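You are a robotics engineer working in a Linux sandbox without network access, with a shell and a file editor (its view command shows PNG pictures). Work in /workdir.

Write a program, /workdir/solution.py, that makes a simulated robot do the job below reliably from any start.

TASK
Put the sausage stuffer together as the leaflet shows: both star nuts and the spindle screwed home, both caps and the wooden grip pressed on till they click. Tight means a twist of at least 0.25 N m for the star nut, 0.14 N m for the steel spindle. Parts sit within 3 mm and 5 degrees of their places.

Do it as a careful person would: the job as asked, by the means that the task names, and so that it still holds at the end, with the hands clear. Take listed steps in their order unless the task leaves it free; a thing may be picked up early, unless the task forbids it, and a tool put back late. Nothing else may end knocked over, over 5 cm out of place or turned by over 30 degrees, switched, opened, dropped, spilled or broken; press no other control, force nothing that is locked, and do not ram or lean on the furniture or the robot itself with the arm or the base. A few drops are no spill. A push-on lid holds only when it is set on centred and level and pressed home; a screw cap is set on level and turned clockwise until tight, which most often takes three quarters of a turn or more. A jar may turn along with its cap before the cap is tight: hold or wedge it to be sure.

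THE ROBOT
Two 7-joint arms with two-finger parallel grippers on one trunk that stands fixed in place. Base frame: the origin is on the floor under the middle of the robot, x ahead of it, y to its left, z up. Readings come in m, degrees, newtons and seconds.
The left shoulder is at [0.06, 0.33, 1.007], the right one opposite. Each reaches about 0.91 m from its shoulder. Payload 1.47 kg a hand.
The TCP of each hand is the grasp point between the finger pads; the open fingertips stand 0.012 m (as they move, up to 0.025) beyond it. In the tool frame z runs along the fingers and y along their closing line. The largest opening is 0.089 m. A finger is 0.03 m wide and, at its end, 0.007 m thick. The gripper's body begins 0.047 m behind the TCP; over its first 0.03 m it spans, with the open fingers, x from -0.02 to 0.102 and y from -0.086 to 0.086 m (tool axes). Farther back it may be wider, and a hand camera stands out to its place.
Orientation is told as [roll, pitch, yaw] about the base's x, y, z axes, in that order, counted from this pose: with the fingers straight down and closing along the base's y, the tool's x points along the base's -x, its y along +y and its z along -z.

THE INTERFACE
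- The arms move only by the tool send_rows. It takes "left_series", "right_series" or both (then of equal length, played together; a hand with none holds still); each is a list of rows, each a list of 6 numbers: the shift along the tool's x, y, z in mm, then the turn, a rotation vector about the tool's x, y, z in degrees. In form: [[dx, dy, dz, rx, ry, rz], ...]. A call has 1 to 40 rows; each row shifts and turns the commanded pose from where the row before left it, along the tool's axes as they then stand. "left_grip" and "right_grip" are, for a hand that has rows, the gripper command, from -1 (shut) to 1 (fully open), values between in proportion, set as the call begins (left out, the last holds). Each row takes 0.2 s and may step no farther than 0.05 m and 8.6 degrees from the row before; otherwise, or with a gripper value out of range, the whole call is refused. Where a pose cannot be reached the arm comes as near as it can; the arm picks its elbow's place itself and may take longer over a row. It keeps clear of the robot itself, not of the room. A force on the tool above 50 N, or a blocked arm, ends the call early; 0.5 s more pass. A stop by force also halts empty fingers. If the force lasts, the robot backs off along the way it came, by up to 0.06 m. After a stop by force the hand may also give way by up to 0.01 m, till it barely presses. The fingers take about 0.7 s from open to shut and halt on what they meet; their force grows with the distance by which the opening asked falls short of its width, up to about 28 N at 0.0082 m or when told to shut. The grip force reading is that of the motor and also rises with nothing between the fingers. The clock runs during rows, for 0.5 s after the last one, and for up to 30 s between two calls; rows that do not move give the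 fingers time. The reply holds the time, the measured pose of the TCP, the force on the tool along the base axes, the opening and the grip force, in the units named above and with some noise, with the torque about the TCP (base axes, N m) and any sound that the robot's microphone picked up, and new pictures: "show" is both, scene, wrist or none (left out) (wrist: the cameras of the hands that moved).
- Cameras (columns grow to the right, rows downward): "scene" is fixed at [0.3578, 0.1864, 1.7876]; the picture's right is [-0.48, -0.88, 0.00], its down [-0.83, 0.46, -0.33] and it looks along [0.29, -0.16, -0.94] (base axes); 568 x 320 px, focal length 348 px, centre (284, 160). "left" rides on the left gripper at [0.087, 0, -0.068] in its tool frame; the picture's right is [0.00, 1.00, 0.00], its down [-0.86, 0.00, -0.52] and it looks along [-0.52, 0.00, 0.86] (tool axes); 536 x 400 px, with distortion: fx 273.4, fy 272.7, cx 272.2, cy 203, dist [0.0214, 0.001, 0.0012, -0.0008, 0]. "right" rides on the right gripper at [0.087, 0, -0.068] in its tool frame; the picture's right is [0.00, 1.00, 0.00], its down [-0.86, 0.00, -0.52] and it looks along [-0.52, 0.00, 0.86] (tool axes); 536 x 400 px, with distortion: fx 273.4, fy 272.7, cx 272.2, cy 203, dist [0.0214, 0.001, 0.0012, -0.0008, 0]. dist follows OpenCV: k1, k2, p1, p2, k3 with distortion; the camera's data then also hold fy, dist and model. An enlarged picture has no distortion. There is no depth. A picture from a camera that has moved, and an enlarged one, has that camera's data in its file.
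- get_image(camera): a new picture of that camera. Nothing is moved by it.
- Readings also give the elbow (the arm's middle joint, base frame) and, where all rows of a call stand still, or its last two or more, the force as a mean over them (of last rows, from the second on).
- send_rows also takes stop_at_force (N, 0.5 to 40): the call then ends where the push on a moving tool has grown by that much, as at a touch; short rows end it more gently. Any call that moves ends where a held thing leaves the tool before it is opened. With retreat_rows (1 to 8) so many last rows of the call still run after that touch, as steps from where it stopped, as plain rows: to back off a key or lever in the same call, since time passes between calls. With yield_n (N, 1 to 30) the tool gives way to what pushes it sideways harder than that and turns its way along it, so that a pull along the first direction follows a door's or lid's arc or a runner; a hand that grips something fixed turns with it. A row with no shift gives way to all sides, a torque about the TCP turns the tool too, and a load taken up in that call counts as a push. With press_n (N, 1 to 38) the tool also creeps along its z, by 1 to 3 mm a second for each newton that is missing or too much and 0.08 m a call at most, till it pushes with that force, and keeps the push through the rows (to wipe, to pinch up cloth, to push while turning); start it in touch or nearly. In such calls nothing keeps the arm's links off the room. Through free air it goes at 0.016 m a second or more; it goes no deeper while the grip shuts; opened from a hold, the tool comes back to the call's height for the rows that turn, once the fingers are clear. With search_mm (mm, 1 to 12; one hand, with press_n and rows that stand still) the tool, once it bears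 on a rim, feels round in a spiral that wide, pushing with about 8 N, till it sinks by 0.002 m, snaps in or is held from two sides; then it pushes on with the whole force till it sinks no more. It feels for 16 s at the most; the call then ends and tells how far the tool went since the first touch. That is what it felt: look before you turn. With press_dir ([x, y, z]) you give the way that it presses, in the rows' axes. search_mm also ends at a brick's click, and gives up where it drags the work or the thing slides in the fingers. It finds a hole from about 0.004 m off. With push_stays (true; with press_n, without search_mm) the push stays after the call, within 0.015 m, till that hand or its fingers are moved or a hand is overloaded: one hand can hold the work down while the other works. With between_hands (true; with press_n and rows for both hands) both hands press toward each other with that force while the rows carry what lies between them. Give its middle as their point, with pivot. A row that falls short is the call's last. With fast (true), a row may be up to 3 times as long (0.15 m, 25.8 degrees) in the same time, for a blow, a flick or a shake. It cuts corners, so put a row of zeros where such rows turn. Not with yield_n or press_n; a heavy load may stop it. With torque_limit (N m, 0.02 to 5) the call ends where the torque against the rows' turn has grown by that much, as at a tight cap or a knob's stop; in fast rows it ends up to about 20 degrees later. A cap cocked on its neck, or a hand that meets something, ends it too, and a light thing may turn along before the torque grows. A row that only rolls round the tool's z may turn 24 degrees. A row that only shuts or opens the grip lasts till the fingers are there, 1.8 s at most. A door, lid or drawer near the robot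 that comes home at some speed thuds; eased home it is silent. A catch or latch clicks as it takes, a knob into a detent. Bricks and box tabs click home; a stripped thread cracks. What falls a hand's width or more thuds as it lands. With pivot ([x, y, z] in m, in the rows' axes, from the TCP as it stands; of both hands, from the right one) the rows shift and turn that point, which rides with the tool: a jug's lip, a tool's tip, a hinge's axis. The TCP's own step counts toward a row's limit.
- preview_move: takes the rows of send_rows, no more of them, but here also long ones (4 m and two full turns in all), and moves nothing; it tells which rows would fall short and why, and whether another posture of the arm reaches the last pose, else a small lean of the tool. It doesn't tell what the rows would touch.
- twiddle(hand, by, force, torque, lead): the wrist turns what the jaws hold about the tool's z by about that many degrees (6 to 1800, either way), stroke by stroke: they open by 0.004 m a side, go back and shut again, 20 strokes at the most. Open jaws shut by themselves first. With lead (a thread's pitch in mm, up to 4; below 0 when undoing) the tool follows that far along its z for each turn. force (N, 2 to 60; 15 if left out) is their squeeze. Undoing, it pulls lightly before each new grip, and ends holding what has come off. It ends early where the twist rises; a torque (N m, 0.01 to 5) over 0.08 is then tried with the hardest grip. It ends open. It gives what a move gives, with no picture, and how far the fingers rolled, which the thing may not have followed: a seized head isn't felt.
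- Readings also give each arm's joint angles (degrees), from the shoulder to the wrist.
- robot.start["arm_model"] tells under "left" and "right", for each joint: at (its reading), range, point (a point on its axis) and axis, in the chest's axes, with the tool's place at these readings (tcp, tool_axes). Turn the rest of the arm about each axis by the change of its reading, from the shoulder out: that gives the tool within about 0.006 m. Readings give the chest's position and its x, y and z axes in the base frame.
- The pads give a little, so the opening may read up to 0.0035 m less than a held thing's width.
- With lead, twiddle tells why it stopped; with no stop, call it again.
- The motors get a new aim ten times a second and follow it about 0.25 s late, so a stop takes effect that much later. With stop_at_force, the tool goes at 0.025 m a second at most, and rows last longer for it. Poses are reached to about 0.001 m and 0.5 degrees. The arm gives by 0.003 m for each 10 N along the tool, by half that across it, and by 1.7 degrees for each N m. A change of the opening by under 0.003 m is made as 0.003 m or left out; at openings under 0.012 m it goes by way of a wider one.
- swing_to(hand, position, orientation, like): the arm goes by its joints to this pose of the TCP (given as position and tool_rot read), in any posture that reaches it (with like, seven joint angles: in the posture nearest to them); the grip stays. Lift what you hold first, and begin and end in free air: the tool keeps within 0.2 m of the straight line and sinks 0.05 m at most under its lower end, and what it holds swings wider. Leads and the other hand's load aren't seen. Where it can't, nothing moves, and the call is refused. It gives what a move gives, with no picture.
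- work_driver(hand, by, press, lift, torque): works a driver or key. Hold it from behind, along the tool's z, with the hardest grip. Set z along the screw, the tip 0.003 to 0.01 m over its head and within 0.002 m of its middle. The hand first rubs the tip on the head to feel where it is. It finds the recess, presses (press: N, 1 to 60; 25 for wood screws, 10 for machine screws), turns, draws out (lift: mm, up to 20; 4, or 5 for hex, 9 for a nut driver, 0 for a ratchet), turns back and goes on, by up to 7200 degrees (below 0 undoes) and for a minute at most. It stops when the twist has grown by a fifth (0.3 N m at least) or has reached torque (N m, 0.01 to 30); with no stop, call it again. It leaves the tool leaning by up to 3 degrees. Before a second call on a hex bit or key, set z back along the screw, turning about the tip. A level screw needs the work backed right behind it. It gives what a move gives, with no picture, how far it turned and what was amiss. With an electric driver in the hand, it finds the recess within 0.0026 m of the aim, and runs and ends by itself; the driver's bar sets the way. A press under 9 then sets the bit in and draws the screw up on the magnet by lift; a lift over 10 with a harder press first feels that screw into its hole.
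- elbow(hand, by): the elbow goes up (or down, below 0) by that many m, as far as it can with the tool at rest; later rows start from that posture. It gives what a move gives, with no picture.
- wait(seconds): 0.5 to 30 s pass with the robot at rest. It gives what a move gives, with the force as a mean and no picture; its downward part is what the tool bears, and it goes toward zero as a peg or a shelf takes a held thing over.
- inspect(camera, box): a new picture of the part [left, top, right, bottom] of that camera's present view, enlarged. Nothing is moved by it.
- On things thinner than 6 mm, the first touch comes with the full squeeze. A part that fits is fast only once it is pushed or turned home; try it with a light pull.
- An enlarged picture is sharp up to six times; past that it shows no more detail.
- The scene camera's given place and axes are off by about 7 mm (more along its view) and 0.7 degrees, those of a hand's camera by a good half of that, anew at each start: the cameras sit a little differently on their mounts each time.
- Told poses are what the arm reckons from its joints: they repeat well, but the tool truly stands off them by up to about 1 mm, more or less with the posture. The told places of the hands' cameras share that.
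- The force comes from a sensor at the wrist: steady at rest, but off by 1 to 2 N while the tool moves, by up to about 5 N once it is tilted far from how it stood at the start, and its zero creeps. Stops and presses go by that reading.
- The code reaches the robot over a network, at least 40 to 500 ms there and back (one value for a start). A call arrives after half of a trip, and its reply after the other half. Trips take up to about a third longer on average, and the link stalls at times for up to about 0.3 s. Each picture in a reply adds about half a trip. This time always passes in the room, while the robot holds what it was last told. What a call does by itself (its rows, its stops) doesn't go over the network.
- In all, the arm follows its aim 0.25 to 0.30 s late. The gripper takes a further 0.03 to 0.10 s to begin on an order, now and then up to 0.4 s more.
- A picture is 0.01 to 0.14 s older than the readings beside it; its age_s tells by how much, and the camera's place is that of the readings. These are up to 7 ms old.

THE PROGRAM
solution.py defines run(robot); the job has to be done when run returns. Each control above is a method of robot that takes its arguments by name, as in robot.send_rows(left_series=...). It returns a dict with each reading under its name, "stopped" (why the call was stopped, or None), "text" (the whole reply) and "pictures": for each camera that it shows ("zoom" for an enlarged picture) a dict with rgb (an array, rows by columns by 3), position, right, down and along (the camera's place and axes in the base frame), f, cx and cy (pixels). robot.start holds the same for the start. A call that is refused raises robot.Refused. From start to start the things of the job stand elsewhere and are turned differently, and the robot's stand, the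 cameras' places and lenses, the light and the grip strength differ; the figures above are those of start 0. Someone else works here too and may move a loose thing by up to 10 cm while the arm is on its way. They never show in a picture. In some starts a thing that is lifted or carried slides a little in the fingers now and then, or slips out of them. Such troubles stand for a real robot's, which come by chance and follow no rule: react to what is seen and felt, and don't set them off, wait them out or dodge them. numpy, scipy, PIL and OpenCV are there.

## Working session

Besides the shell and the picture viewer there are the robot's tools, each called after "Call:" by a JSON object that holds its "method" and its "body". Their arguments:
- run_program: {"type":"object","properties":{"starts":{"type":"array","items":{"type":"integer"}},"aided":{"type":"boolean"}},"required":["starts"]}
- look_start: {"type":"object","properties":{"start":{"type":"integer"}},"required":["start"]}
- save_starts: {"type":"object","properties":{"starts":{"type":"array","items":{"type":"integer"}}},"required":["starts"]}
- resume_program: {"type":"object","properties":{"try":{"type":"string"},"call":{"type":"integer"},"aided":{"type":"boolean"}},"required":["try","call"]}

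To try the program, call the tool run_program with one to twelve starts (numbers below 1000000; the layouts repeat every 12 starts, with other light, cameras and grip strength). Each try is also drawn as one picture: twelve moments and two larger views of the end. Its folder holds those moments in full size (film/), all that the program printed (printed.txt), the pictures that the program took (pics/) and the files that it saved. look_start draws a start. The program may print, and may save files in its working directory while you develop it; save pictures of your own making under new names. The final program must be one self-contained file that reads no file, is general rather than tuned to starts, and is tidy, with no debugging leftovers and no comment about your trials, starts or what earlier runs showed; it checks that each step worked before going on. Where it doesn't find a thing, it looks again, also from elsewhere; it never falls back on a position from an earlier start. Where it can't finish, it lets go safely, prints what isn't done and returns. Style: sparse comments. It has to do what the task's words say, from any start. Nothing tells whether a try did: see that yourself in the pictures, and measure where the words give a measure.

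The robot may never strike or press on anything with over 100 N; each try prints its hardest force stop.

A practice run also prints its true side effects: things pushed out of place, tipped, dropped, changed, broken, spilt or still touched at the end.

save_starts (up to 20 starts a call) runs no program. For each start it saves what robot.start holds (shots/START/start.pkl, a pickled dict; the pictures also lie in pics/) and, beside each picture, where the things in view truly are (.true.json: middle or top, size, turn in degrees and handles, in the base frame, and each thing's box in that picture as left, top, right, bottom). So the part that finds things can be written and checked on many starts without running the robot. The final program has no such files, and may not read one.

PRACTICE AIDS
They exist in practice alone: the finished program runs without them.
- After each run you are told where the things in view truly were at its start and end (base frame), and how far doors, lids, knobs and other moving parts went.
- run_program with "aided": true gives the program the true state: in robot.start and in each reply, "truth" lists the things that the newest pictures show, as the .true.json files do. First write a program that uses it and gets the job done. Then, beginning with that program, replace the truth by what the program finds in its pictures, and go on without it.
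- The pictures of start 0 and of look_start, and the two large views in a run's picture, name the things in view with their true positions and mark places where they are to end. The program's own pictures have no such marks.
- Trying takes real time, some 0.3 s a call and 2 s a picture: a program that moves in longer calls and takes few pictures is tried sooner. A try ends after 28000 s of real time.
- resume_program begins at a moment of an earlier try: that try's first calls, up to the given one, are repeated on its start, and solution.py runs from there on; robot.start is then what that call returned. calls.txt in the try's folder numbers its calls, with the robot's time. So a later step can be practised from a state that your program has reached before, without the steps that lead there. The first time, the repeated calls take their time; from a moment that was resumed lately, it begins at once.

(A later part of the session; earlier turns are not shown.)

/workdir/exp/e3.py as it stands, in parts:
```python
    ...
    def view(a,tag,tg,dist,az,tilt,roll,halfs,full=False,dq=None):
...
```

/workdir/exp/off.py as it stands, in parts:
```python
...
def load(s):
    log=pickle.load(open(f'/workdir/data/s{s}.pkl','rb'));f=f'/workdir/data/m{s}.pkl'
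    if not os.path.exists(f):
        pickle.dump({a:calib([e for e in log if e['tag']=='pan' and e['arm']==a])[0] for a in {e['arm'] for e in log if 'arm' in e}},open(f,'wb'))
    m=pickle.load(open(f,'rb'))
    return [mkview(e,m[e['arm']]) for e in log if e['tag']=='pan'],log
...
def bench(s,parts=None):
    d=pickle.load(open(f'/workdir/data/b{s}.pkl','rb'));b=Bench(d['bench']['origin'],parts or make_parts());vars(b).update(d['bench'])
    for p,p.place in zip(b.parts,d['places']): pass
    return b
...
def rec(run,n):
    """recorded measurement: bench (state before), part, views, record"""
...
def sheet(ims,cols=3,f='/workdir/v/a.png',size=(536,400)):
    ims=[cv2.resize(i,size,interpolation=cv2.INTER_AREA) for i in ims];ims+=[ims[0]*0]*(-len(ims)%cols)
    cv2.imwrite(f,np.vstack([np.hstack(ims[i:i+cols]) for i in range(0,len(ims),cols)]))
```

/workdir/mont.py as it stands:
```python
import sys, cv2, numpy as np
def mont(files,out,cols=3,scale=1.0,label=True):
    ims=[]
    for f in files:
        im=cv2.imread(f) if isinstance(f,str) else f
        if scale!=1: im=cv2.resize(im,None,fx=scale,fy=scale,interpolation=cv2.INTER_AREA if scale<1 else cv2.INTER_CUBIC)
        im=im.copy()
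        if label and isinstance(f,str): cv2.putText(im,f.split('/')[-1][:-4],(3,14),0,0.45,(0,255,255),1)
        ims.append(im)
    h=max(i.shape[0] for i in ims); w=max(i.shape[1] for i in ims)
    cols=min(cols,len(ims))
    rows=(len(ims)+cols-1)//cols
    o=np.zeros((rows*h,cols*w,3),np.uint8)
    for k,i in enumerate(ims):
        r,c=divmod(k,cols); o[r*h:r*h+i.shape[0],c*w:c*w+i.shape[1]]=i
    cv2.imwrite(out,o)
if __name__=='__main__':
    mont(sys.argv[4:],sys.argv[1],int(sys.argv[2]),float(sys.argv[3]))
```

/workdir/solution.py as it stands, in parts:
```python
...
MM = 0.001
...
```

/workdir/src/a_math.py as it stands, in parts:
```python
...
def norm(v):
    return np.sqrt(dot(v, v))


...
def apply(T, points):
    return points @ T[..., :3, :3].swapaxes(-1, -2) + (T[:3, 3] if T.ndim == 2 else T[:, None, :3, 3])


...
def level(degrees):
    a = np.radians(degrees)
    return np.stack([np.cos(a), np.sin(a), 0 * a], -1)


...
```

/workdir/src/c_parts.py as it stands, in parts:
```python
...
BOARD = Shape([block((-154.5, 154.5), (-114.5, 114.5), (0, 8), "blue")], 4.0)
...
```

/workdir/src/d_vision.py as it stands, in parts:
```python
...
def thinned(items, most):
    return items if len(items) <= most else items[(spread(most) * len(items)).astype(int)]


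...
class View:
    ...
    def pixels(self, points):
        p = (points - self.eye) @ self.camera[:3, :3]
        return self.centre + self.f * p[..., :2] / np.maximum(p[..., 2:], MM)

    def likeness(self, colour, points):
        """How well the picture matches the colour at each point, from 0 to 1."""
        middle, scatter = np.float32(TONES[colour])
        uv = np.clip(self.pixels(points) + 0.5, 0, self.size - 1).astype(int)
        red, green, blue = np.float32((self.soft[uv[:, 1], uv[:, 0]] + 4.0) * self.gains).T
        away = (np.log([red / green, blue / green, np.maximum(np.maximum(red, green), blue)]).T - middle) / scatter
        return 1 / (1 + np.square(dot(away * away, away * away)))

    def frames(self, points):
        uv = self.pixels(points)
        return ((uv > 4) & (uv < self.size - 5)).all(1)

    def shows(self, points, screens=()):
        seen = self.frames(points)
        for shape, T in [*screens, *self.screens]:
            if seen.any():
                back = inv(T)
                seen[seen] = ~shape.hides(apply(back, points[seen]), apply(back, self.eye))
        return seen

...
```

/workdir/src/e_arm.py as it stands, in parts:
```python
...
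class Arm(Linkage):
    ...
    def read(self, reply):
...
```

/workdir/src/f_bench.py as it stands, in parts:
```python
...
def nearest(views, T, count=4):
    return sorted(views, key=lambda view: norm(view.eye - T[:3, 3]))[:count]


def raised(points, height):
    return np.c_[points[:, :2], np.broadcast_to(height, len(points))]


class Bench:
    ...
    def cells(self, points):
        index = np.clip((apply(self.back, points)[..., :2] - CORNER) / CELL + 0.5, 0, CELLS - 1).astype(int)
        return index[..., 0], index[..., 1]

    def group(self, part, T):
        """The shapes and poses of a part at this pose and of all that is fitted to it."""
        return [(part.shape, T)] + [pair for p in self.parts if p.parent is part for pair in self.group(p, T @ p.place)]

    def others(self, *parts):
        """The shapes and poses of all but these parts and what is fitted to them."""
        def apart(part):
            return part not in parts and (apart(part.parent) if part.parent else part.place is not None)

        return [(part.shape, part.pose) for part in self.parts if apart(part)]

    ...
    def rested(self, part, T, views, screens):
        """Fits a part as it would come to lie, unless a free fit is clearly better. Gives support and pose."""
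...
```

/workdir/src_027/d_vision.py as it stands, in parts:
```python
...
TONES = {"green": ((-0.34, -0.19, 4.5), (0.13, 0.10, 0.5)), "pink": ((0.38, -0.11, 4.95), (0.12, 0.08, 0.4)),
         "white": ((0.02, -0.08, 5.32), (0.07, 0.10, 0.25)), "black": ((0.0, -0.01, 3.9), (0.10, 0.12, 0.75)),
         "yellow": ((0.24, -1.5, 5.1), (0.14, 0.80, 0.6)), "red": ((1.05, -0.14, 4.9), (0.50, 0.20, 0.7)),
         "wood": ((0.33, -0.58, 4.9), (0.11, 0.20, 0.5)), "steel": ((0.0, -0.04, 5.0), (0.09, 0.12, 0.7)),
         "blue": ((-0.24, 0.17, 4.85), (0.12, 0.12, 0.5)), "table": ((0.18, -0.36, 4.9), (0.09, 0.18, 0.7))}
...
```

```bash
cd /workdir && cat build.py exp/dev.py exp/off.py exp/ex.py lg.sh ed.py; ls exp runs
```

```text
"""build.py [final] [until=NAME] [resume=RUN:CALL] [trial=FILE]"""
import sys,glob,os
o=dict((a.split('=')+[1])[:2] for a in sys.argv[1:])
s=''.join(open(f).read().strip('\n')+'\n\n\n' for f in sorted(glob.glob('/workdir/src/*.py'))).rstrip()+'\n'
if 'final' not in o:
    r=o.get('resume') and glob.glob('/workdir/runs/%s*/**/ck%s.pkl'%tuple(o['resume'].split(':')),recursive=True)[0]
    s+=f"\nUNTIL={o.get('until')!r};RESUME={r!r};JOB=None;MOST={o.get('most',4)}\n"+open('/workdir/exp/dev.py').read()+(open(o['trial']).read() if 'trial' in o else '')
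open('/workdir/solution.py','w').write(s);os.system(r'python3 /workdir/check.py /workdir/solution.py | grep -v "UNDEFINED trial\|UNDEFINED prepare"')

# ---- development harness (not part of the final program)
import pickle, time, traceback
np.set_printoptions(precision=1, suppress=True, linewidth=220, legacy='1.25')
OUT = open('out.txt', 'w'); RAW = open('raw.txt', 'w'); T0 = time.time()
NAMES = dict(base='stuffer base', canister='filled canister', piston='white piston', crossbar='green crossbar', handwheel='black handwheel', nozzle='white nozzle', nut='star nut', tube='spacer tube', spindle='steel spindle', red='red wheel cap', vent='yellow vent cap', grip='wooden grip')
def P(*a): print(*a, file=OUT, flush=True)
class Spy:
    def __init__(s, r, n=0): s.r, s.n, s.start, s.Refused, s.truth, s.last = r, n, r.start, r.Refused, [], None
    def __getattr__(s, k):
        def f(**kw):
            s.n += 1
            rep = getattr(s.r, k)(**kw); s.last = rep
            if rep.get('truth'): s.truth = rep['truth'] + [u for u in s.truth if not any(u['name'] == w['name'] and (u['name'] not in ('star nut', 'spacer tube') or norm(np.subtract(u['centre'], w['centre'])) < .015) for w in rep['truth'])][:40]
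            if k not in ('inspect', 'get_image'):
                a = JOB.active.side if JOB.active else 'left'
                o = {q.replace(a + '_', ''): (len(v) if 'series' in q else np.round(v, 2).tolist() if not isinstance(v, (str, bool)) else v) for q, v in kw.items()}
                print(s.n, k, o, f"t{rep['clock']:.0f}", np.array(rep[a + '_position']) * 1e3, 'F', np.array(rep[a + '_force']), 'Mz', rep[a + '_torque'][2], 'w', round(rep[a + '_gripper_width'] * 1e3, 1), 'g', rep[a + '_grasp_force'], (rep['stopped'] or '').split(';')[0].replace('stopped in ', '').replace('the force on the tool changed by as much as was asked', 'TOUCH'), {q: v for q, v in rep.items() if not q.startswith(('left', 'right', 'chest', 'stopped')) and q not in ('clock', 'stopped', 'text', 'pictures', 'truth')} or '', file=RAW, flush=True)
            return rep
        return f
def err(part, T, least=0):
    c = apply(T, part.shape.middle); name = next(v for k, v in NAMES.items() if k in part.name)
    us = [u for u in JOB.robot.truth if u['name'] == name]
    if not us: return ''
    u = min(us, key=lambda u: norm(c - u['centre']))
    if norm(c - u['centre']) < least * MM: return ''
    return f"err {(c - u['centre']) * 1e3} tilt {angle(T[:3, 2], Z):.1f}/{u['tilt']} yaw {heading(T[:3, 0]):.1f}/{u['yaw']:.0f}"
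SUP = [0]; CHK = [0, None]; _refine = refine
def refine(*a, **k):
    r = _refine(*a, **k); SUP[0] = r[0]; CHK[:] = max(CHK, r, key=first); return r
REC = [0]; DONE = []
def state(): return dict(places=[(p.parent is not None, p.place) for p in JOB.parts], arms=[(a.side, a.mount, a.aim, a.tool, a.width, a.held and JOB.parts.index(a.held), a.hold) for a in JOB.arms], q=JOB.active and JOB.active.q, fast=[p.fast for p in JOB.parts], seat=[p.seat for p in JOB.parts], more=[(a.mount_support, a.held_width, a.room) for a in JOB.arms], gains=[a.gains for a in JOB.arms], done=list(DONE), active=JOB.active and JOB.active.side, surveys=JOB.surveys, n=JOB.robot.n)
def record(tag, part, views, before):
    REC[0] += 1
    pickle.dump(dict(part=JOB.parts.index(part), before=before, after=state(), truth=JOB.robot.truth, views=[(dict(rgb=v.rgb, f=v.f, cx=v.centre[0] + .5, cy=v.centre[1] + .5), v.camera, v.screens[0][1], v.w) for v in views]), open(f'r{REC[0]:03d}_{tag}.pkl', 'wb'))
    return f'r{REC[0]}'
def checkpoint(name, **more):
    b = JOB.bench
    pickle.dump(dict(state(), bench={k: v for k, v in vars(b).items() if k not in ('parts', 'places')}, **more), open(f'ck{JOB.robot.n}.pkl', 'wb')); P(f'== ck {JOB.robot.n} {name} [{time.time() - T0:.0f}s]')
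def wrap(cls, name):
    def deco(f):
        old = getattr(cls, name); setattr(cls, name, lambda *a, **k: f(old, *a, **k))
    return deco
LASTV = []; ALLV = []
@wrap(Arm, 'view_of')
def _(old, a, *x):
    v = old(a, *x); v.w = a.width; LASTV[:] = [v]; ALLV[:] = [None] * len(ALLV[:-3]) + ALLV[-3:] + [v]; return v
@wrap(Arm, 'calibrate')
def _(old, a, *x):
    r = old(a, *x); d = inv(MOUNT) @ a.mount; P('mount', a.side, d[:3, 3] * 1e3, rotvec(d) * 1e3, f'{SUP[0]:.2f}'); return r
@wrap(Bench, 'update')
def _(old, b, views):
    s = state(); r = old(b, views); P('survey', record('survey', JOB.parts[0], views, s), 'missing', [p.name for p in JOB.parts if p.place is None], 'off', [(p.name, e) for p in JOB.parts if not p.parent and p.place is not None for e in [err(p, p.pose, 4)] if e]); return r
@wrap(Job, 'measure')
def _(old, j, part, views, *x, **k):
    s, T = state(), part.pose; CHK[0] = 0
    try: return old(j, part, views, *x, **k)
    finally: len(views) > 1 and P('  see', part.name, record('see', part, views, s), f'{CHK[0]:.2f} {SUP[0]:.2f}', (part.pose - T)[:3, 3] * 1e3, err(part, part.pose))
@wrap(Job, 'measure_hold')
def _(old, j, arm, *x, **k):
    s, H, part = state(), arm.hold, arm.held; CHK[0] = 0
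    try: return old(j, arm, *x, **k)
    finally: P('  hold', record('hold', part, LASTV, s), f'{CHK[0]:.2f} w{arm.width * 1e3:.1f}', (apply(arm.hold, part.shape.middle) - apply(H, part.shape.middle)) * 1e3, np.degrees(rotvec(arm.hold @ inv(H))), err(part, arm.tool @ arm.hold))
@wrap(Job, 'check')
def _(old, j, arm, part, *x, **k):
    s, r, n = state(), None, len(ALLV)
    CHK[:] = 0, part.pose; T = part.pose
    try: r = old(j, arm, part, *x, **k); return r
    finally: P(' over', part.name, record('over', part, ALLV[n:], s), f'views {len(ALLV) - n} sup {CHK[0]:.2f} dz {(CHK[1][2, 3] - T[2, 3]) * 1e3:.1f}', err(part, part.pose))
@wrap(Job, 'pick')
def _(old, j, part, m):
    if m.arm: P(' pick', part.name, m.arm.side, f'cost {m.cost:.1f} tilt {angle((part.pose @ m.grasp)[:3, 2], -Z):.0f} call {j.robot.n}')
    return old(j, part, m)
@wrap(Job, 'insert')
def _(old, j, arm, part):
    checkpoint('insert ' + part.name, insert=1); return old(j, arm, part)
@wrap(Job, 'lower')
def _(old, j, arm, T, *x):
    n = j.robot.n
    try: return old(j, arm, T, *x)
    finally: P(' lower calls', n, j.robot.n - n, 'off', (arm.tool @ arm.hold - T)[:3, 3] * 1e3)
for _n in ('press', 'holds_fast', 'screw', 'tighten', 'push_home', 'set_down', 'let_go'):
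    @wrap(Job, _n)
    def _(old, j, *x, _n=_n):
        n = j.robot.n; r = old(j, *x); j.robot.n > n and P(' ' + _n, n, j.robot.n - n, '' if r is None else r); return r
@wrap(Job, 'fit')
def _(old, j, part):
    if j.parts.index(part) in DONE: return
    checkpoint('fit ' + part.name)
    if part.name == UNTIL: raise SystemError('until')
    try: old(j, part)
    except (Trouble, j.robot.Refused) as e:
        P('TROUBLE', e, where(e)); checkpoint('trouble', trouble=1); TROUBLES.append(e)
        if len(TROUBLES) > MOST: raise SystemError('troubles')
        raise
    DONE.append(j.parts.index(part))
TROUBLES = []
PATHS = []
@wrap(Arm, 'run')
def _(old, a, path, *x, **k):
    q, T = a.q, a.aim
    r = old(a, path, *x, **k)
    if len(path) > 3:
        PATHS.append((a.side, q, T, np.array(path), a.q, a.tool))
        if not r and not alike(a.tool, path[-1], 6, 3): P(' SHORT', a.robot.n, gap(a.tool, path[-1]), np.degrees(a.q), a.robot.last['text'][:200])
    return r
@wrap(Arm, 'swing')
def _(old, a, *x):
    n = a.robot.n; old(a, *x); P(' swing', a.side, n, a.robot.n - n, alike(a.tool, x[0], 5, 3))
def where(e): return ' < '.join(f'{f.name}:{f.lineno}' for f in traceback.extract_tb(e.__traceback__)[::-1] if f.name not in ('_', '<lambda>'))
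def run(robot):
    global JOB
    JOB = None; spy = Spy(robot); JOB = j = Job(spy)
    try:
        if RESUME:
            d = pickle.load(open(RESUME, 'rb')); spy.n = d['n']; j.bench = Bench(d['bench']['origin'], j.parts); vars(j.bench).update(d['bench']); j.surveys = d['surveys']
            for p, (fitted, T) in zip(j.parts, d['places']): p.parent, p.place = p.host if fitted else None, T
            j.arms = [a for a in j.arms if a.side in [x[0] for x in d['arms']]]
            for a, (side, a.mount, a.aim, was, _, held, a.hold) in zip(j.arms, d['arms']):
                a.aim = a.tool @ inv(was) @ a.aim
                a.held = held and j.parts[held]
                if side == d['active']: j.active = a
            DONE[:] = d['done']
            for p, p.fast, p.seat in zip(j.parts, d['fast'], d.get('seat', [None] * 20)): pass
            for a, (a.mount_support, a.held_width, a.room) in zip(j.arms, d['more']): pass
            for a, a.gains in zip(j.arms, d.get('gains', [1., 1.])): pass
            if 'prepare' in globals(): prepare(j)
            if 'trial' in globals(): return trial(j, d.get('insert'))
            if d.get('insert'): j.insert(j.active, j.active.held)
            if d.get('trouble'): j.let_go(); j.survey()
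        left = j.assemble(); P('LEFT', [p.name for p in left]); print('left', [p.name for p in left])
    except Exception as e:
        P(repr(e), where(e)); checkpoint('crash')
    pickle.dump(PATHS, open('paths.pkl', 'wb'))
    import resource; P(f'end call {spy.n} [{time.time() - T0:.0f}s, cpu {time.process_time():.0f}s, {resource.getrusage(0).ru_maxrss // 1024} MB]')
import pickle,json,glob,sys,time,os
for f in sorted(glob.glob('/workdir/src/*.py')): exec(compile(open(f).read(),f,'exec'))
sys.path.insert(0,'/workdir')
from mont import mont
np.set_printoptions(precision=2,suppress=True,linewidth=200)
def truth(s):
    out={}
    for f in sorted(glob.glob(f'/workdir/shots/{s%12}/pics/*.true.json')):
        for t in json.load(open(f))['things']:
            l=out.setdefault(t['name'],[])
            if all(t['centre']!=u['centre'] for u in l): l.append(t)
    return out
def mkview(e,mount): return View(e['pic'],e['T']@mount,[(finger_shape(round(e['w']/MM/.4)*.4),e['T'])])
def calib(es):
    vs=[View(e['pic'],MOUNT) for e in es]
    g=lattice(np.arange(-15,15.1,1.5),np.arange(-15,15.1,1.5),np.arange(-28,28.1,2))@MOUNT[:3,:3].T*MM
    sc,T1=scan([(FINGER_EDGES,np.eye(4))],g,vs)
    sup,m=refine([(FINGER_EDGES,T1)],vs,leeway([10]*3,[1]*3),reaches=(1.5,1.5,1,1,.6,.6,.4,.4),sway=1e-5)
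    return inv(m)@MOUNT,sc,sup
NAMES=dict(base='stuffer base',canister='filled canister',piston='white piston',crossbar='green crossbar',handwheel='black handwheel',nozzle='white nozzle',nut='star nut',tube='spacer tube',spindle='steel spindle',red='red wheel cap',vent='yellow vent cap',grip='wooden grip')
def tname(p): return next(v for k,v in NAMES.items() if k in p.name)
def origin(s): return turn(Z,{3:45,11:45,5:-45}.get(s%12,0))+np.pad(np.array({3:[.4595,.4735],11:[.4595,.4735],5:[.5795,-.3535],0:[.66,.06]}.get(s%12,[.66,.11]))[:,None],((0,2),(3,0)))
def load(s):
    log=pickle.load(open(f'/workdir/data/s{s}.pkl','rb'));f=f'/workdir/data/m{s}.pkl'
    if not os.path.exists(f):
        pickle.dump({a:calib([e for e in log if e['tag']=='pan' and e['arm']==a])[0] for a in {e['arm'] for e in log if 'arm' in e}},open(f,'wb'))
    m=pickle.load(open(f,'rb'))
    return [mkview(e,m[e['arm']]) for e in log if e['tag']=='pan'],log
def draw(v,group,im=None,col=(0,255,0),screens=()):
    if im is None: im=v.rgb[:,:,::-1].copy()
    for x,y in v.pixels(v.edges(group,screens)[0]): cv2.circle(im,(int(x*8),int(y*8)),5,col,-1,cv2.LINE_AA,3)
    return im
def bench(s,parts=None):
    d=pickle.load(open(f'/workdir/data/b{s}.pkl','rb'));b=Bench(d['bench']['origin'],parts or make_parts());vars(b).update(d['bench'])
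    for p,p.place in zip(b.parts,d['places']): pass
    return b
def crop(v,group,r=70,k=3,screens=()):
    c=v.pixels(apply(group[0][1],group[0][0].middle));M=np.c_[k*np.eye(2),k*(r-c)];im=cv2.warpAffine(v.rgb[:,:,::-1],M,(2*r*k,2*r*k),flags=cv2.INTER_CUBIC)
    for x,y in (v.pixels(v.edges(group,screens,200)[0])-c+r)*k: cv2.circle(im,(int(x*8),int(y*8)),5,(0,255,0),-1,cv2.LINE_AA,3)
    return im

def fake_arms(s):
    class R: start=pickle.load(open(f'/workdir/shots/{s}/start.pkl','rb'))
    return [Arm(R,'left'),Arm(R,'right')]
def rec(run,n):
    """recorded measurement: bench (state before), part, views, record"""
    f=glob.glob(f'/workdir/runs/{run}*/r{n:03d}_*.pkl')[0] if isinstance(n,int) else n
    d=pickle.load(open(f,'rb'));cks=glob.glob(os.path.dirname(f)+'/ck*.pkl');s=int(os.path.dirname(f).split('start')[1])
    parts=PARTS;ck=pickle.load(open(cks[0],'rb'))['bench'] if cks else dict(origin=origin(s))
    b=Bench(ck['origin'],parts);vars(b).update(ck)
    for p,(fitted,T) in zip(parts,d['before']['places']): p.parent,p.place=p.host if fitted else None,T
    for p,p.seat in zip(parts,d['before'].get('seat',[None]*20)): pass
    a=[x for x in d['before']['arms'] if x[0]==d['before']['active']][0];d['held']=a[5] and parts[a[5]];d['hold']=a[6]
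    vs=[View(pic,cam,[(finger_shape(round(w/MM/.4)*.4),T)]+(b.group(d['held'],T@a[6]) if a[5] and 'hold' not in f else [])) for pic,cam,T,w in d['views']]
    if 'survey' not in f:
        key=os.path.dirname(f)
        if 'gains' in d['before']: GAINS[key]=d['before']['gains']
        if key not in GAINS:
            sv=sorted(glob.glob(key+'/r*_survey.pkl')) or sorted(glob.glob(f'/workdir/runs/*_start{s}/r*_survey.pkl'))
            GAINS[key]=[np.median(g,0) for g in np.array_split([balance(v[0]['rgb']) for v in pickle.load(open(sv[0],'rb'))['views']],len(d['before']['arms']))]
        for v in vs: v.gains=GAINS[key][[x[0] for x in d['before']['arms']].index(a[0])]
    return b,parts[d['part']],vs,d
GAINS={}
PARTS=make_parts()
def sheet(ims,cols=3,f='/workdir/v/a.png',size=(536,400)):
    ims=[cv2.resize(i,size,interpolation=cv2.INTER_AREA) for i in ims];ims+=[ims[0]*0]*(-len(ims)%cols)
    cv2.imwrite(f,np.vstack([np.hstack(ims[i:i+cols]) for i in range(0,len(ims),cols)]))
exec(open('/workdir/exp/off.py').read());cv2.setNumThreads(1)
import collections
R=collections.defaultdict(list)
for f in sorted(glob.glob(f'runs/{sys.argv[1]}*/r*_see.pkl')):
    d=pickle.load(open(f,'rb'))
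    if len(d['views'])<2 or norm(d['views'][0][1][:3,3]-d['views'][1][1][:3,3])<.08: continue
    b,p,vs,d=rec(0,f)
    if d['held'] or p.parent: continue
    b.misses=[]
    s,T=b.rated(p,p.pose,vs,b.others(p));R[p.name].append(s)
    if s<.22: print(f[-24:],p.name,round(s,2),round(b.agreement(p,T,vs,b.others(p)),2))
for k,v in R.items(): print(k,len(v),np.sort(v)[:4],np.median(v).round(2))
#!/bin/bash
# lg.sh [run-prefix] : out.txt (without see/hold lines unless V=1) and contact calls
for d in $(ls -d /workdir/runs/${1:-$(ls /workdir/runs | tail -1 | cut -c1-3)}*); do echo "## $(basename $d)"
if [ -n "$V" ]; then cat $d/out.txt; else grep -v '^  see\|^  hold' $d/out.txt; fi
[ -n "$R" ] && grep "$R" $d/raw.txt | sed "s/send_rows //; s/'//g; s/stop_at_force/saf/; s/ (left hand)//; s/ (right hand)//" | cut -c1-330
done; true
def sub(f,*pairs):
    f='/workdir/'+f;s=open(f).read()
    for a,b in zip(pairs[::2],pairs[1::2]):
        assert s.count(a)==1,(s.count(a),a)
        s=s.replace(a,b)
    open(f,'w').write(s)
def method(f,text):
    """replaces (or appends before marker) the def with the same name"""
    import re
    f='/workdir/'+f;s=open(f).read();text=text.strip('\n')+'\n';ind,name=re.match(r'( *)def (\w+)',text).groups()
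    m=re.search(r'^%sdef %s\(.*?\n(?=\n+ {0,%d}\S|\n*\Z)'%(ind,name,len(ind)),s,re.S|re.M);assert m,name
    open(f,'w').write(s[:m.start()]+text+s[m.end():])
exp:
cal1.py
cal2.py
cal3.py
cal4.pkl
cal4.py
cal5.py
d1.py
d2.py
d3.py
d4.py
dev.py
dims.py
dry.py
e1.py
e2.py
e3.py
e4.py
e5.py
e6.py
ex.py
lib.py
lib0.py
lib1.py
matches.pkl
moves.py
obs.pkl
off.py
show.py
t1.py
t10.py
t2.py
t3.py
t4.py
t5.py
t6.py
t7.py
t8.py
t9.py
tr1.py
tr2.py
tr3.py
tr4.py
tr5.py
tr6.py
tr7.py
tr8.py
vis0.py
why.py

runs:
002_start1
003_start9
005_start9
006_start4
007_start4
008_start8
009_start4
010_start0
010_start1
010_start10
010_start11
010_start2
010_start3
010_start4
010_start5
010_start6
010_start7
010_start8
010_start9
011_start9
012_start0
012_start1
012_start10
012_start11
012_start2
012_start3
012_start4
012_start5
012_start6
012_start7
012_start8
013_start4
014_start4
015_start4
016_start4
017_start4
018_start4
019_start4
020_start4
021_start4
022_start4
023_start4
024_start4
025_start4
026_start121
026_start126
026_start129
026_start130
026_start131
027_start132
027_start133
027_start134
027_start135
027_start136
027_start137
027_start138
027_start139
027_start140
027_start141
027_start142
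027_start143
```

```bash
cd /workdir && export OMP_NUM_THREADS=1 OPENBLAS_NUM_THREADS=1 && cat > exp/ag.py <<'EOF'
exec(open('/workdir/exp/off.py').read());cv2.setNumThreads(1)
ims=[]
for a in sys.argv[1:]:
    run,n=a.split(':')
    b,part,views,d=rec(run,int(n)); b.misses=[]
    screens=b.others(part)
    sup,T=b.rested(part,part.pose,views,screens)
    def share(colours, points, unseen):
        seen = [points[view.shows(points, b.group(part, T) + screens)] for view in views]
        likes = [np.max([view.likeness(c, p) for c in colours], 0) for view, p in zip(views, seen)]
        return seen,likes
    skin = thinned(part.shape.skin[part.shape.colours == part.colour], 600)
    points, normals = apply(T, skin[:, 0] + 0.3 * MM * skin[:, 1]), skin[:, 1] @ T[:3, :3].T
    ground = points + 12 * MM * level(137.5 * np.arange(len(points)))
    ground = raised(ground, b.floor[b.cells(ground)])
    gs,gl=share(("table", "blue", "green"), ground, 0.7)
    os_,ol=share([part.colour], points[normals[:, 2] > (0.3 if part.colour == "steel" else -0.5)], 0)
    print(a,part.name,'sup',round(sup,2),'ground',[(len(l),l.mean().round(2)) for l in gl],'frames',[v.frames(ground).mean().round(2) for v in views],'own',[(len(l),l.mean().round(2)) for l in ol],views[0].gains)
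    for v,g,l,o,m in zip(views,gs,gl,os_,ol):
        im=v.rgb[:,:,::-1].copy()
        for P,L,c in ((g,l,(255,0,0)),(o,m,(0,255,0))):
            for (x,y),k in zip(v.pixels(P),L): cv2.circle(im,(int(x),int(y)),2,c if k>.5 else (0,0,255),-1)
        ims.append(im)
sheet(ims,4,size=(480,358))
EOF
python3 exp/ag.py 027_start132:3 027_start138:10 027_start134:113 027_start143:96 2>&1 | grep -v Warn
```

```text
027_start132:3 canister sup 0.41 ground [(45, np.float32(0.45)), (31, np.float32(0.52))] frames [np.float64(1.0), np.float64(1.0)] own [(207, np.float32(0.34)), (236, np.float32(0.25))] [0.97 0.94 0.89]
027_start138:10 canister sup 0.35 ground [(48, np.float32(0.46)), (31, np.float32(0.39))] frames [np.float64(1.0), np.float64(1.0)] own [(194, np.float32(0.5)), (233, np.float32(0.27))] [0.85 0.9  0.91]
027_start134:113 spindle sup 0.08 ground [(204, np.float32(0.7)), (215, np.float32(0.61))] frames [np.float64(1.0), np.float64(1.0)] own [(157, np.float32(0.16)), (161, np.float32(0.15))] [0.93 0.9  0.82]
027_start143:96 spindle sup 0.04 ground [(329, np.float32(0.84)), (350, np.float32(0.81))] frames [np.float64(1.0), np.float64(1.0)] own [(155, np.float32(0.09)), (159, np.float32(0.04))] [0.92 0.92 0.88]
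```

View /workdir/v/a.png

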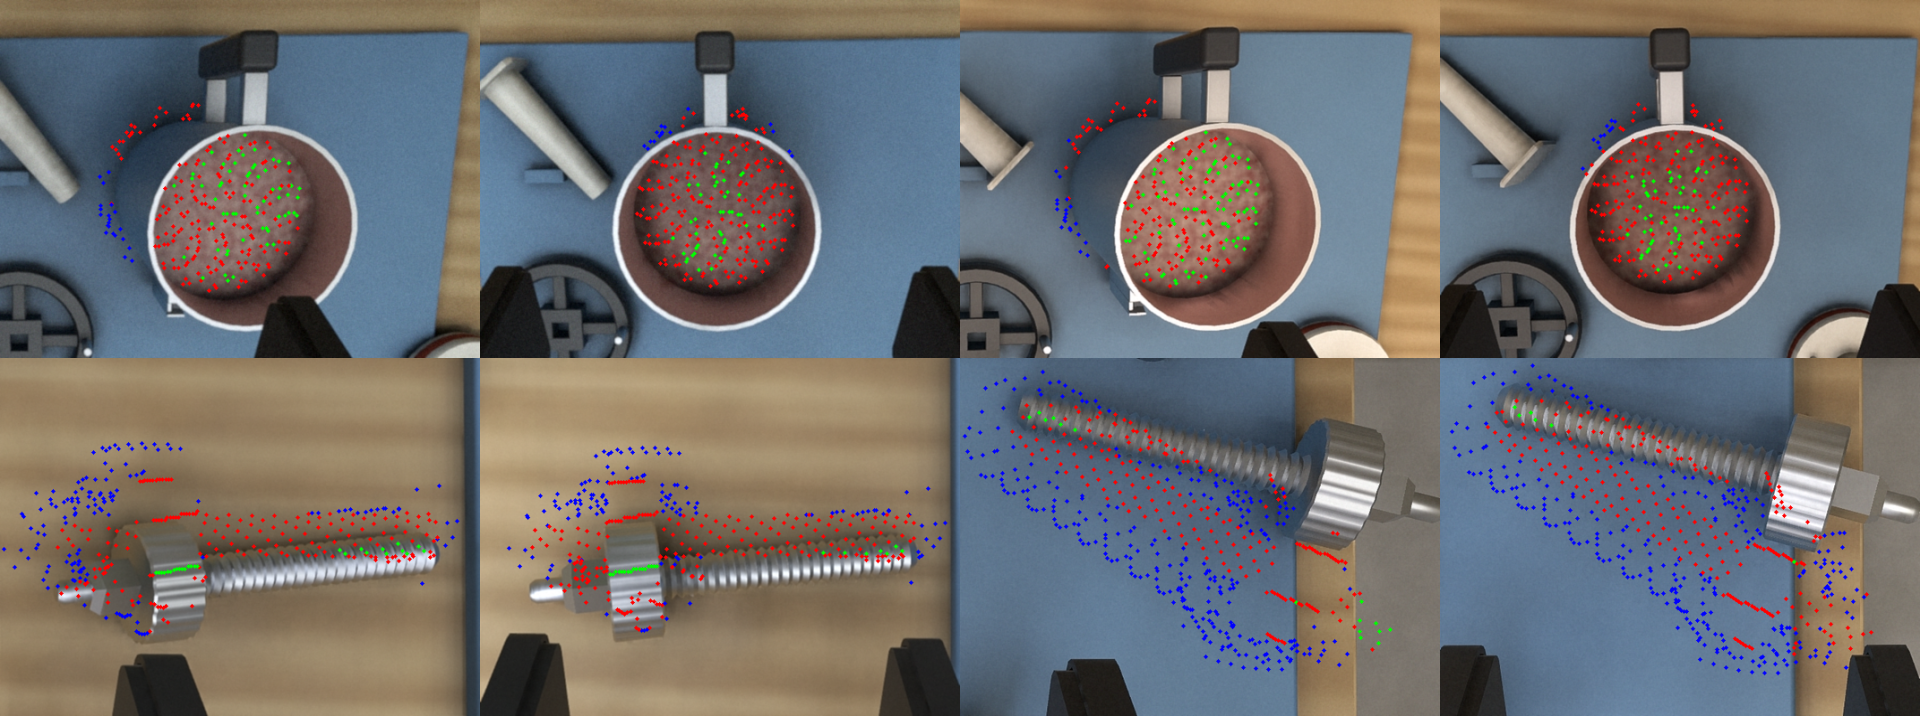

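```bash
cd /workdir && export OMP_NUM_THREADS=1 OPENBLAS_NUM_THREADS=1 && cat > exp/tone.py <<'EOF'
exec(open('/workdir/exp/off.py').read());cv2.setNumThreads(1)
import collections
R=collections.defaultdict(list)
def tone(v,points):
    uv = np.clip(v.pixels(points) + 0.5, 0, v.size - 1).astype(int)
    red, green, blue = np.float32((v.soft[uv[:, 1], uv[:, 0]] + 4.0) * v.gains).T
    return np.log([red / green, blue / green, np.maximum(np.maximum(red, green), blue)]).T
for f in sorted(glob.glob(f'runs/{sys.argv[1]}*/r*_see.pkl')):
    d=pickle.load(open(f,'rb'))
    if len(d['views'])<2 or norm(d['views'][0][1][:3,3]-d['views'][1][1][:3,3])<.08: continue
    b,part,vs,d=rec(0,f)
    if d['held'] or part.parent: continue
    T=d['after']['places'][d['part']][1]
    skin = thinned(part.shape.skin[part.shape.colours == part.colour], 600)
    points, normals = apply(T, skin[:, 0] + 0.3 * MM * skin[:, 1]), skin[:, 1] @ T[:3, :3].T
    ground = points + 12 * MM * level(137.5 * np.arange(len(points)))
    ground = raised(ground, b.floor[b.cells(ground)])
    P=points[normals[:, 2] > (0.3 if part.colour == "steel" else -0.5)]
    for v in vs:
        R[part.name].append(tone(v,P[v.shows(P,b.group(part,T)+b.others(part))]))
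        g=ground[v.shows(ground,b.group(part,T)+b.others(part))]
        R['blue'].append(tone(v,g[g[:,2]>.724]));R['table'].append(tone(v,g[g[:,2]<.724]))
        if part.name=='canister':R['blue by can'].append(tone(v,g[g[:,2]>.724]))
for k,v in R.items():
    v=np.concatenate(v);print(k,*[np.percentile(v[:,i],[10,50,90]) for i in range(3)])
print(TONES)
EOF
python3 exp/tone.py 027; cat exp/t6.py
```

```text
canister [0.21 0.26 0.33] [-0.12 -0.1  -0.07] [4.41 4.8  5.02]
blue [-0.24 -0.21 -0.17] [0.11 0.14 0.16] [4.3  4.69 4.93]
table [0.13 0.18 0.21] [-0.37 -0.34 -0.24] [4.4  4.76 4.97]
blue by can [-0.24 -0.2  -0.16] [0.11 0.14 0.17] [4.07 4.41 4.66]
nozzle [-0.11  0.02  0.09] [-0.17 -0.08  0.06] [4.36 4.9  5.23]
piston [0.   0.02 0.05] [-0.13 -0.09 -0.07] [4.68 5.19 5.38]
vent cap [-0.11  0.2   0.27] [-1.15 -0.5   0.05] [4.11 4.57 5.02]
tube [-0.01  0.04  0.06] [-0.15 -0.12 -0.03] [4.76 4.92 5.28]
crossbar [-0.31 -0.26 -0.21] [-0.19 -0.14  0.03] [4.06 4.46 4.74]
star nut [-0.23  0.    0.18] [-0.32 -0.03  0.15] [3.66 4.08 4.54]
spindle [-0.21 -0.    0.08] [-0.18 -0.03  0.14] [4.35 4.6  5.15]
handwheel [-0.22 -0.11  0.01] [-0.02  0.09  0.16] [3.55 4.2  4.46]
red cap [-0.07  0.4   1.06] [-0.4  -0.18  0.16] [4.08 4.73 5.08]
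wooden grip [-0.14  0.1   0.3 ] [-0.53 -0.1   0.1 ] [4.11 4.55 5.01]
{'green': ((-0.34, -0.19, 4.5), (0.13, 0.1, 0.5)), 'pink': ((0.38, -0.11, 4.95), (0.12, 0.08, 0.4)), 'white': ((0.02, -0.08, 5.32), (0.07, 0.1, 0.25)), 'black': ((0.0, -0.01, 3.9), (0.1, 0.12, 0.75)), 'yellow': ((0.24, -1.5, 5.1), (0.14, 0.8, 0.6)), 'red': ((1.05, -0.14, 4.9), (0.5, 0.2, 0.7)), 'wood': ((0.33, -0.58, 4.9), (0.11, 0.2, 0.5)), 'steel': ((0.0, -0.04, 5.0), (0.09, 0.12, 0.7)), 'blue': ((-0.24, 0.17, 4.85), (0.12, 0.12, 0.5)), 'table': ((0.18, -0.36, 4.9), (0.09, 0.18, 0.7))}
exec(open('/workdir/exp/off.py').read())
cv2.setNumThreads(1)
RES=[];_r=Bench.rated
def rated(b,p,*a):
    r=_r(b,p,*a);RES.append((p,*r));return r
Bench.rated=rated
for a in sys.argv[1:]:
    if a.isdigit() and len(a)<3: s=int(a);vs,log=load(s);b=Bench(origin(s),make_parts())
    else:
        f=sorted(glob.glob(f'/workdir/runs/{a}/r*_survey.pkl'))[0];b,_,vs,d=rec(0,f);s=int(a.split('start')[1])%12;b=Bench(b.origin,make_parts())
    tr=truth(s);t=time.time();RES.clear()
    b.update(vs);E=[];txt=''
    for p in b.parts:
        R=sorted([r[1:] for r in RES if r[0] is p],key=lambda r:-r[0]) or [(0,None)]
        if p.place is None: txt+=f' {p.name} NOT FOUND {R[0][0]:.2f};';continue
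        c=apply(p.pose,p.shape.middle);u=min(tr[tname(p)],key=lambda u:norm(c-u['centre']));e=(c-u['centre'])*1e3;E.append(e)
        alt=[r[0] for r in R if min(norm(apply(r[1],p.shape.middle)-w['centre']) for w in tr[tname(p)])>.008]
        tilt=angle(p.pose[:3,2],Z);tilt=abs(tilt-90) if 'noz' in p.name else tilt;yaw=(heading(p.pose[:3,0])-u['yaw']+180)%360-180
        txt+=f' {p.name[:4]} {R[0][0]:.2f}'.replace('0.','.')+(f'/{max(alt):.2f}'.replace('0.','.') if alt and max(alt)>.08 else '')
        if norm(e-np.median(E,0))>1.8 or abs(tilt-u['tilt'])>2.5 or (p.folds==1 and abs(yaw)>3): txt+=f" <<{e.round(1)} tilt {tilt:.0f}/{u['tilt']} yaw {yaw:.0f}>>"
        txt+=';'
    print(a,'bias',np.median(E,0).round(1),'leaflet',(b.fixed[300:,:]>.9).any(),f'{time.time()-t:.0f}s',txt,flush=True)
    h=b.heights(b.others());cv2.imwrite(f'v/h{s}.png',cv2.applyColorMap(np.uint8(255*np.sqrt(np.clip((h-.72)/.3,0,1)))[::-1,::-1],cv2.COLORMAP_TURBO))
    pickle.dump(dict(bench={k:v for k,v in vars(b).items() if k not in('parts','places')},places=[p.place for p in b.parts]),open(f'data/b{s}.pkl','wb'))
```

```bash
cd /workdir && export OMP_NUM_THREADS=1 OPENBLAS_NUM_THREADS=1 && cat > exp/tone2.py <<'EOF'
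exec(open('/workdir/exp/off.py').read());cv2.setNumThreads(1)
import collections
def tone(v,points):
    uv = np.clip(v.pixels(points) + 0.5, 0, v.size - 1).astype(int)
    red, green, blue = np.float32((v.soft[uv[:, 1], uv[:, 0]] + 4.0) * v.gains).T
    return np.log([red / green, blue / green, np.maximum(np.maximum(red, green), blue)]).T
A=collections.defaultdict(list)
def add(b,part,T,vs,tag):
    skin = thinned(part.shape.skin[part.shape.colours == part.colour], 600)
    points, normals = apply(T, skin[:, 0] + 0.3 * MM * skin[:, 1]), skin[:, 1] @ T[:3, :3].T
    P=points[normals[:, 2] > 0.3]
    t=np.concatenate([tone(v,P[v.shows(P,b.group(part,T)+b.others(part))]) for v in vs])
    if len(t)>5: A[part.name,tag].append(np.median(t,0))
for f in sorted(glob.glob(f'runs/02[67]*/r001_survey.pkl')):
    try: b,part,vs,d=rec(0,f)
    except Exception as e: continue
    for p,(_,p.place) in zip(b.parts,d['after']['places']): pass
    for p in b.parts:
        if p.place is not None: add(b,p,p.pose,nearest(vs,p.pose),'far')
for f in sorted(glob.glob(f'runs/027*/r*_see.pkl')):
    d=pickle.load(open(f,'rb'))
    if len(d['views'])<2 or norm(d['views'][0][1][:3,3]-d['views'][1][1][:3,3])<.08: continue
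    b,part,vs,d=rec(0,f)
    if d['held'] or part.parent: continue
    add(b,part,d['after']['places'][d['part']][1],vs,'near')
for k,v in sorted(A.items()):
    v=np.array(v);print(k,len(v),*[np.percentile(v[:,i],[0,50,100]) for i in range(3)])
EOF
python3 exp/tone2.py
```

```text
('base', 'far') 11 [-0.36 -0.29 -0.24] [-0.2  -0.18 -0.16] [4.47 4.55 4.66]
('canister', 'far') 11 [0.26 0.27 0.28] [-0.12 -0.1  -0.09] [4.86 4.91 4.96]
('canister', 'near') 7 [0.24 0.26 0.28] [-0.11 -0.09 -0.08] [4.71 4.8  4.84]
('crossbar', 'far') 11 [-0.35 -0.26 -0.24] [-0.2  -0.15 -0.15] [4.5  4.6  4.65]
('crossbar', 'near') 6 [-0.28 -0.27 -0.25] [-0.18 -0.17 -0.14] [4.4  4.52 4.72]
('handwheel', 'far') 11 [-0.02 -0.    0.01] [-0.03 -0.01  0.  ] [4.18 4.34 4.45]
('handwheel', 'near') 3 [-0.01 -0.01 -0.  ] [-0.02 -0.01 -0.  ] [4.21 4.28 4.3 ]
('nozzle', 'far') 11 [-0.    0.02  0.03] [-0.1  -0.09 -0.07] [5.16 5.21 5.26]
('nozzle', 'near') 7 [0.02 0.02 0.03] [-0.1  -0.09 -0.08] [5.01 5.14 5.19]
('piston', 'far') 11 [-0.02  0.01  0.04] [-0.1  -0.08 -0.05] [5.17 5.3  5.38]
('piston', 'near') 21 [0.   0.02 0.03] [-0.1  -0.08 -0.07] [5.09 5.25 5.38]
('red cap', 'far') 11 [0.75 0.86 0.9 ] [-0.27 -0.15 -0.11] [4.97 5.03 5.12]
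('red cap', 'near') 5 [0.89 0.94 1.01] [-0.34 -0.2  -0.18] [4.86 4.97 5.  ]
('spindle', 'far') 11 [-0.05 -0.01  0.02] [-0.09 -0.03  0.02] [4.51 4.62 5.28]
('spindle', 'near') 10 [-0.04 -0.01  0.06] [-0.15 -0.02  0.03] [4.53 4.6  4.98]
('star nut', 'far') 22 [-0.02  0.    0.03] [-0.05 -0.03 -0.  ] [3.97 4.26 4.51]
('star nut', 'near') 14 [-0.02  0.01  0.03] [-0.06 -0.03 -0.01] [3.86 4.08 4.25]
('tube', 'far') 22 [-0.02 -0.01  0.01] [-0.07 -0.04 -0.02] [4.91 5.05 5.22]
('tube', 'near') 14 [-0.02  0.    0.05] [-0.14 -0.05 -0.02] [4.88 5.17 5.4 ]
('vent cap', 'far') 11 [0.17 0.19 0.23] [-1.18 -0.85 -0.72] [5.07 5.13 5.27]
('vent cap', 'near') 10 [0.21 0.22 0.23] [-1.11 -0.88 -0.63] [4.61 4.98 5.19]
('wooden grip', 'far') 11 [0.25 0.26 0.28] [-0.5  -0.45 -0.43] [4.98 5.04 5.1 ]
('wooden grip', 'near') 3 [0.28 0.28 0.29] [-0.52 -0.51 -0.5 ] [4.81 4.91 5.02]
```

```bash
cd /workdir && diff src_027/d_vision.py src/d_vision.py
```

```text
4c4
< TABLE_TONE = np.array([153, 128, 89], np.float32)
---
> TABLE_TONE = np.array([153, 128, 89])
10c10
< SEEN = 0.25  # the least support by picture edges at which a thing counts as seen
---
> SEEN = 0.2  # the least support by picture edges at which a thing counts as seen
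20a21,24
> def batches(items, most):
>     return np.array_split(items, len(items) // most + 1)
> 
> 
26a31,37
> def balance(rgb):
>     """The gains that give the table's wood, the warmest large surface in the picture, its usual colour."""
>     samples = cv2.blur(rgb, (3, 3))[::3, ::3].reshape(-1, 3) + 4.0
>     warmth = np.log(samples[:, 0] / samples[:, 2]) * (samples[:, 0] > 70)
>     return TABLE_TONE / np.median(samples[warmth > np.percentile(warmth, 92) - 0.15], 0)
> 
> 
30c41
<     def __init__(self, picture, camera, screens=()):
---
>     def __init__(self, picture, camera, screens=(), gains=None):
31a43
>         self.soft, self.gains = cv2.GaussianBlur(self.rgb, (0, 0), 0.8), balance(self.rgb) if gains is None else gains
35,36c47,48
<         self.slopes = slopes_of(self.rgb)
<         self.maps = self.tones = None
---
>         self.slopes = [np.int16(slope * 5000) for slope in slopes_of(self.rgb)]
>         self.maps = None
48,54c60
<         if self.tones is None:
<             soft = cv2.GaussianBlur(self.rgb.astype(np.float32), (0, 0), 0.8) + 4
<             red, green, blue = soft.transpose(2, 0, 1)
<             wood = soft[(red > 1.45 * blue) & (green > 1.15 * blue) & (red > 80)]
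<             soft *= TABLE_TONE / np.median(wood, 0) if len(wood) > 500 else 1
<             self.tones = np.log(np.dstack([red / green, blue / green, soft.max(2)]))
<         middle, scatter = np.array(TONES[colour], np.float32)
---
>         middle, scatter = np.float32(TONES[colour])
56c62,63
<         away = (self.tones[uv[:, 1], uv[:, 0]] - middle) / scatter
---
>         red, green, blue = np.float32((self.soft[uv[:, 1], uv[:, 0]] + 4.0) * self.gains).T
>         away = (np.log([red / green, blue / green, np.maximum(np.maximum(red, green), blue)]).T - middle) / scatter
94c101
<                       for k in (-2, 0, 2)) / 3 for slope in self.slopes)
---
>                       / 15000 for k in (-2, 0, 2)) for slope in self.slopes)
115,116c122,124
<         uv = np.clip((self.pixels(points + offsets[:, None]) + 0.5) * (size / self.size), 0, size - 1).astype(int)
<         return self.maps[runs, uv[..., 1], uv[..., 0]].sum(1) / 255
---
>         spots = (np.clip((self.pixels(points + some[:, None]) + 0.5) * (size / self.size), 0, size - 1).astype(int)
>                  for some in batches(offsets, 500))
>         return np.concatenate([self.maps[runs, uv[..., 1], uv[..., 0]].sum(1) for uv in spots]) / 255
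```

```bash
cd /workdir && export OMP_NUM_THREADS=1 OPENBLAS_NUM_THREADS=1 && cat > exp/tone3.py <<'EOF'
exec(open('/workdir/exp/tone2.py').read().split('for f in sorted')[0])
for s in range(12):
    vs,log=load(s);b=bench(s)
    for p in b.parts:
        if p.place is not None: add(b,p,p.pose,nearest(vs,p.pose),'data')
    for T in b.boards:
        P=apply(T,thinned(BOARD.skin[BOARD.skin[:,1,2]>.5,0],400))
        A['board','data'].append(np.median(np.concatenate([tone(v,P[v.shows(P,b.others())]) for v in vs]),0))
for k,v in sorted(A.items()):
    v=np.array(v);print(k,len(v),*[np.percentile(v[:,i],[0,50,100]) for i in range(3)])
print(np.array(A['canister','data']))
EOF
python3 exp/tone3.py
```

```text
Traceback (most recent call last):
  File "/workdir/exp/tone3.py", line 3, in <module>
    vs,log=load(s);b=bench(s)
           ~~~~^^^
  File "<string>", line 24, in load
FileNotFoundError: [Errno 2] No such file or directory: '/workdir/data/s1.pkl'
```

```bash
cd /workdir && export OMP_NUM_THREADS=1 OPENBLAS_NUM_THREADS=1 && ls data && sed -i 's/^for s in range(12):/for s in [s for s in range(12) if os.path.exists(f"data\/s{s}.pkl") and os.path.exists(f"data\/b{s}.pkl")]:/' exp/tone3.py && python3 exp/tone3.py
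```

```text
b0.pkl
b1.pkl
b10.pkl
b11.pkl
b2.pkl
b3.pkl
b4.pkl
b5.pkl
b6.pkl
b7.pkl
b8.pkl
b9.pkl
m0.pkl
m11.pkl
m2.pkl
m3.pkl
m4.pkl
m5.pkl
m7.pkl
m8.pkl
s0.pkl
s11.pkl
s2.pkl
s3.pkl
s4.pkl
s5.pkl
s7.pkl
s8.pkl
('base', 'data') 8 [-0.37 -0.33 -0.3 ] [-0.21 -0.19 -0.18] [4.47 4.5  4.53]
('board', 'data') 16 [-0.25 -0.23 -0.22] [0.14 0.15 0.16] [4.85 4.93 4.99]
('canister', 'data') 8 [0.28 0.3  0.31] [-0.11 -0.1  -0.1 ] [4.9  4.92 5.02]
('crossbar', 'data') 8 [-0.31 -0.3  -0.28] [-0.17 -0.17 -0.16] [4.52 4.57 4.61]
('handwheel', 'data') 8 [-0.02 -0.01 -0.  ] [-0.   -0.    0.01] [4.08 4.18 4.22]
('nozzle', 'data') 8 [0.   0.02 0.06] [-0.14 -0.08 -0.06] [4.55 5.19 5.22]
('piston', 'data') 8 [0.01 0.02 0.02] [-0.08 -0.08 -0.06] [5.25 5.29 5.35]
('red cap', 'data') 8 [0.81 0.86 0.9 ] [-0.3  -0.17 -0.14] [4.97 5.   5.02]
('spindle', 'data') 8 [-0.05 -0.02  0.01] [-0.05 -0.    0.05] [4.56 4.61 4.95]
('star nut', 'data') 16 [-0.01  0.    0.02] [-0.05 -0.03 -0.01] [3.95 4.3  4.45]
('tube', 'data') 16 [0.01 0.01 0.03] [-0.11 -0.06 -0.04] [4.85 4.94 5.02]
('vent cap', 'data') 8 [0.18 0.21 0.24] [-1.29 -0.96 -0.72] [5.08 5.17 5.24]
('wooden grip', 'data') 8 [0.24 0.26 0.29] [-0.51 -0.45 -0.41] [4.98 5.03 5.08]
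[[ 0.29 -0.1   4.92]
 [ 0.3  -0.11  4.95]
 [ 0.28 -0.1   4.91]
 [ 0.3  -0.1   4.93]
 [ 0.31 -0.11  5.02]
 [ 0.3  -0.1   4.91]
 [ 0.3  -0.11  4.93]
 [ 0.29 -0.1   4.9 ]]
```

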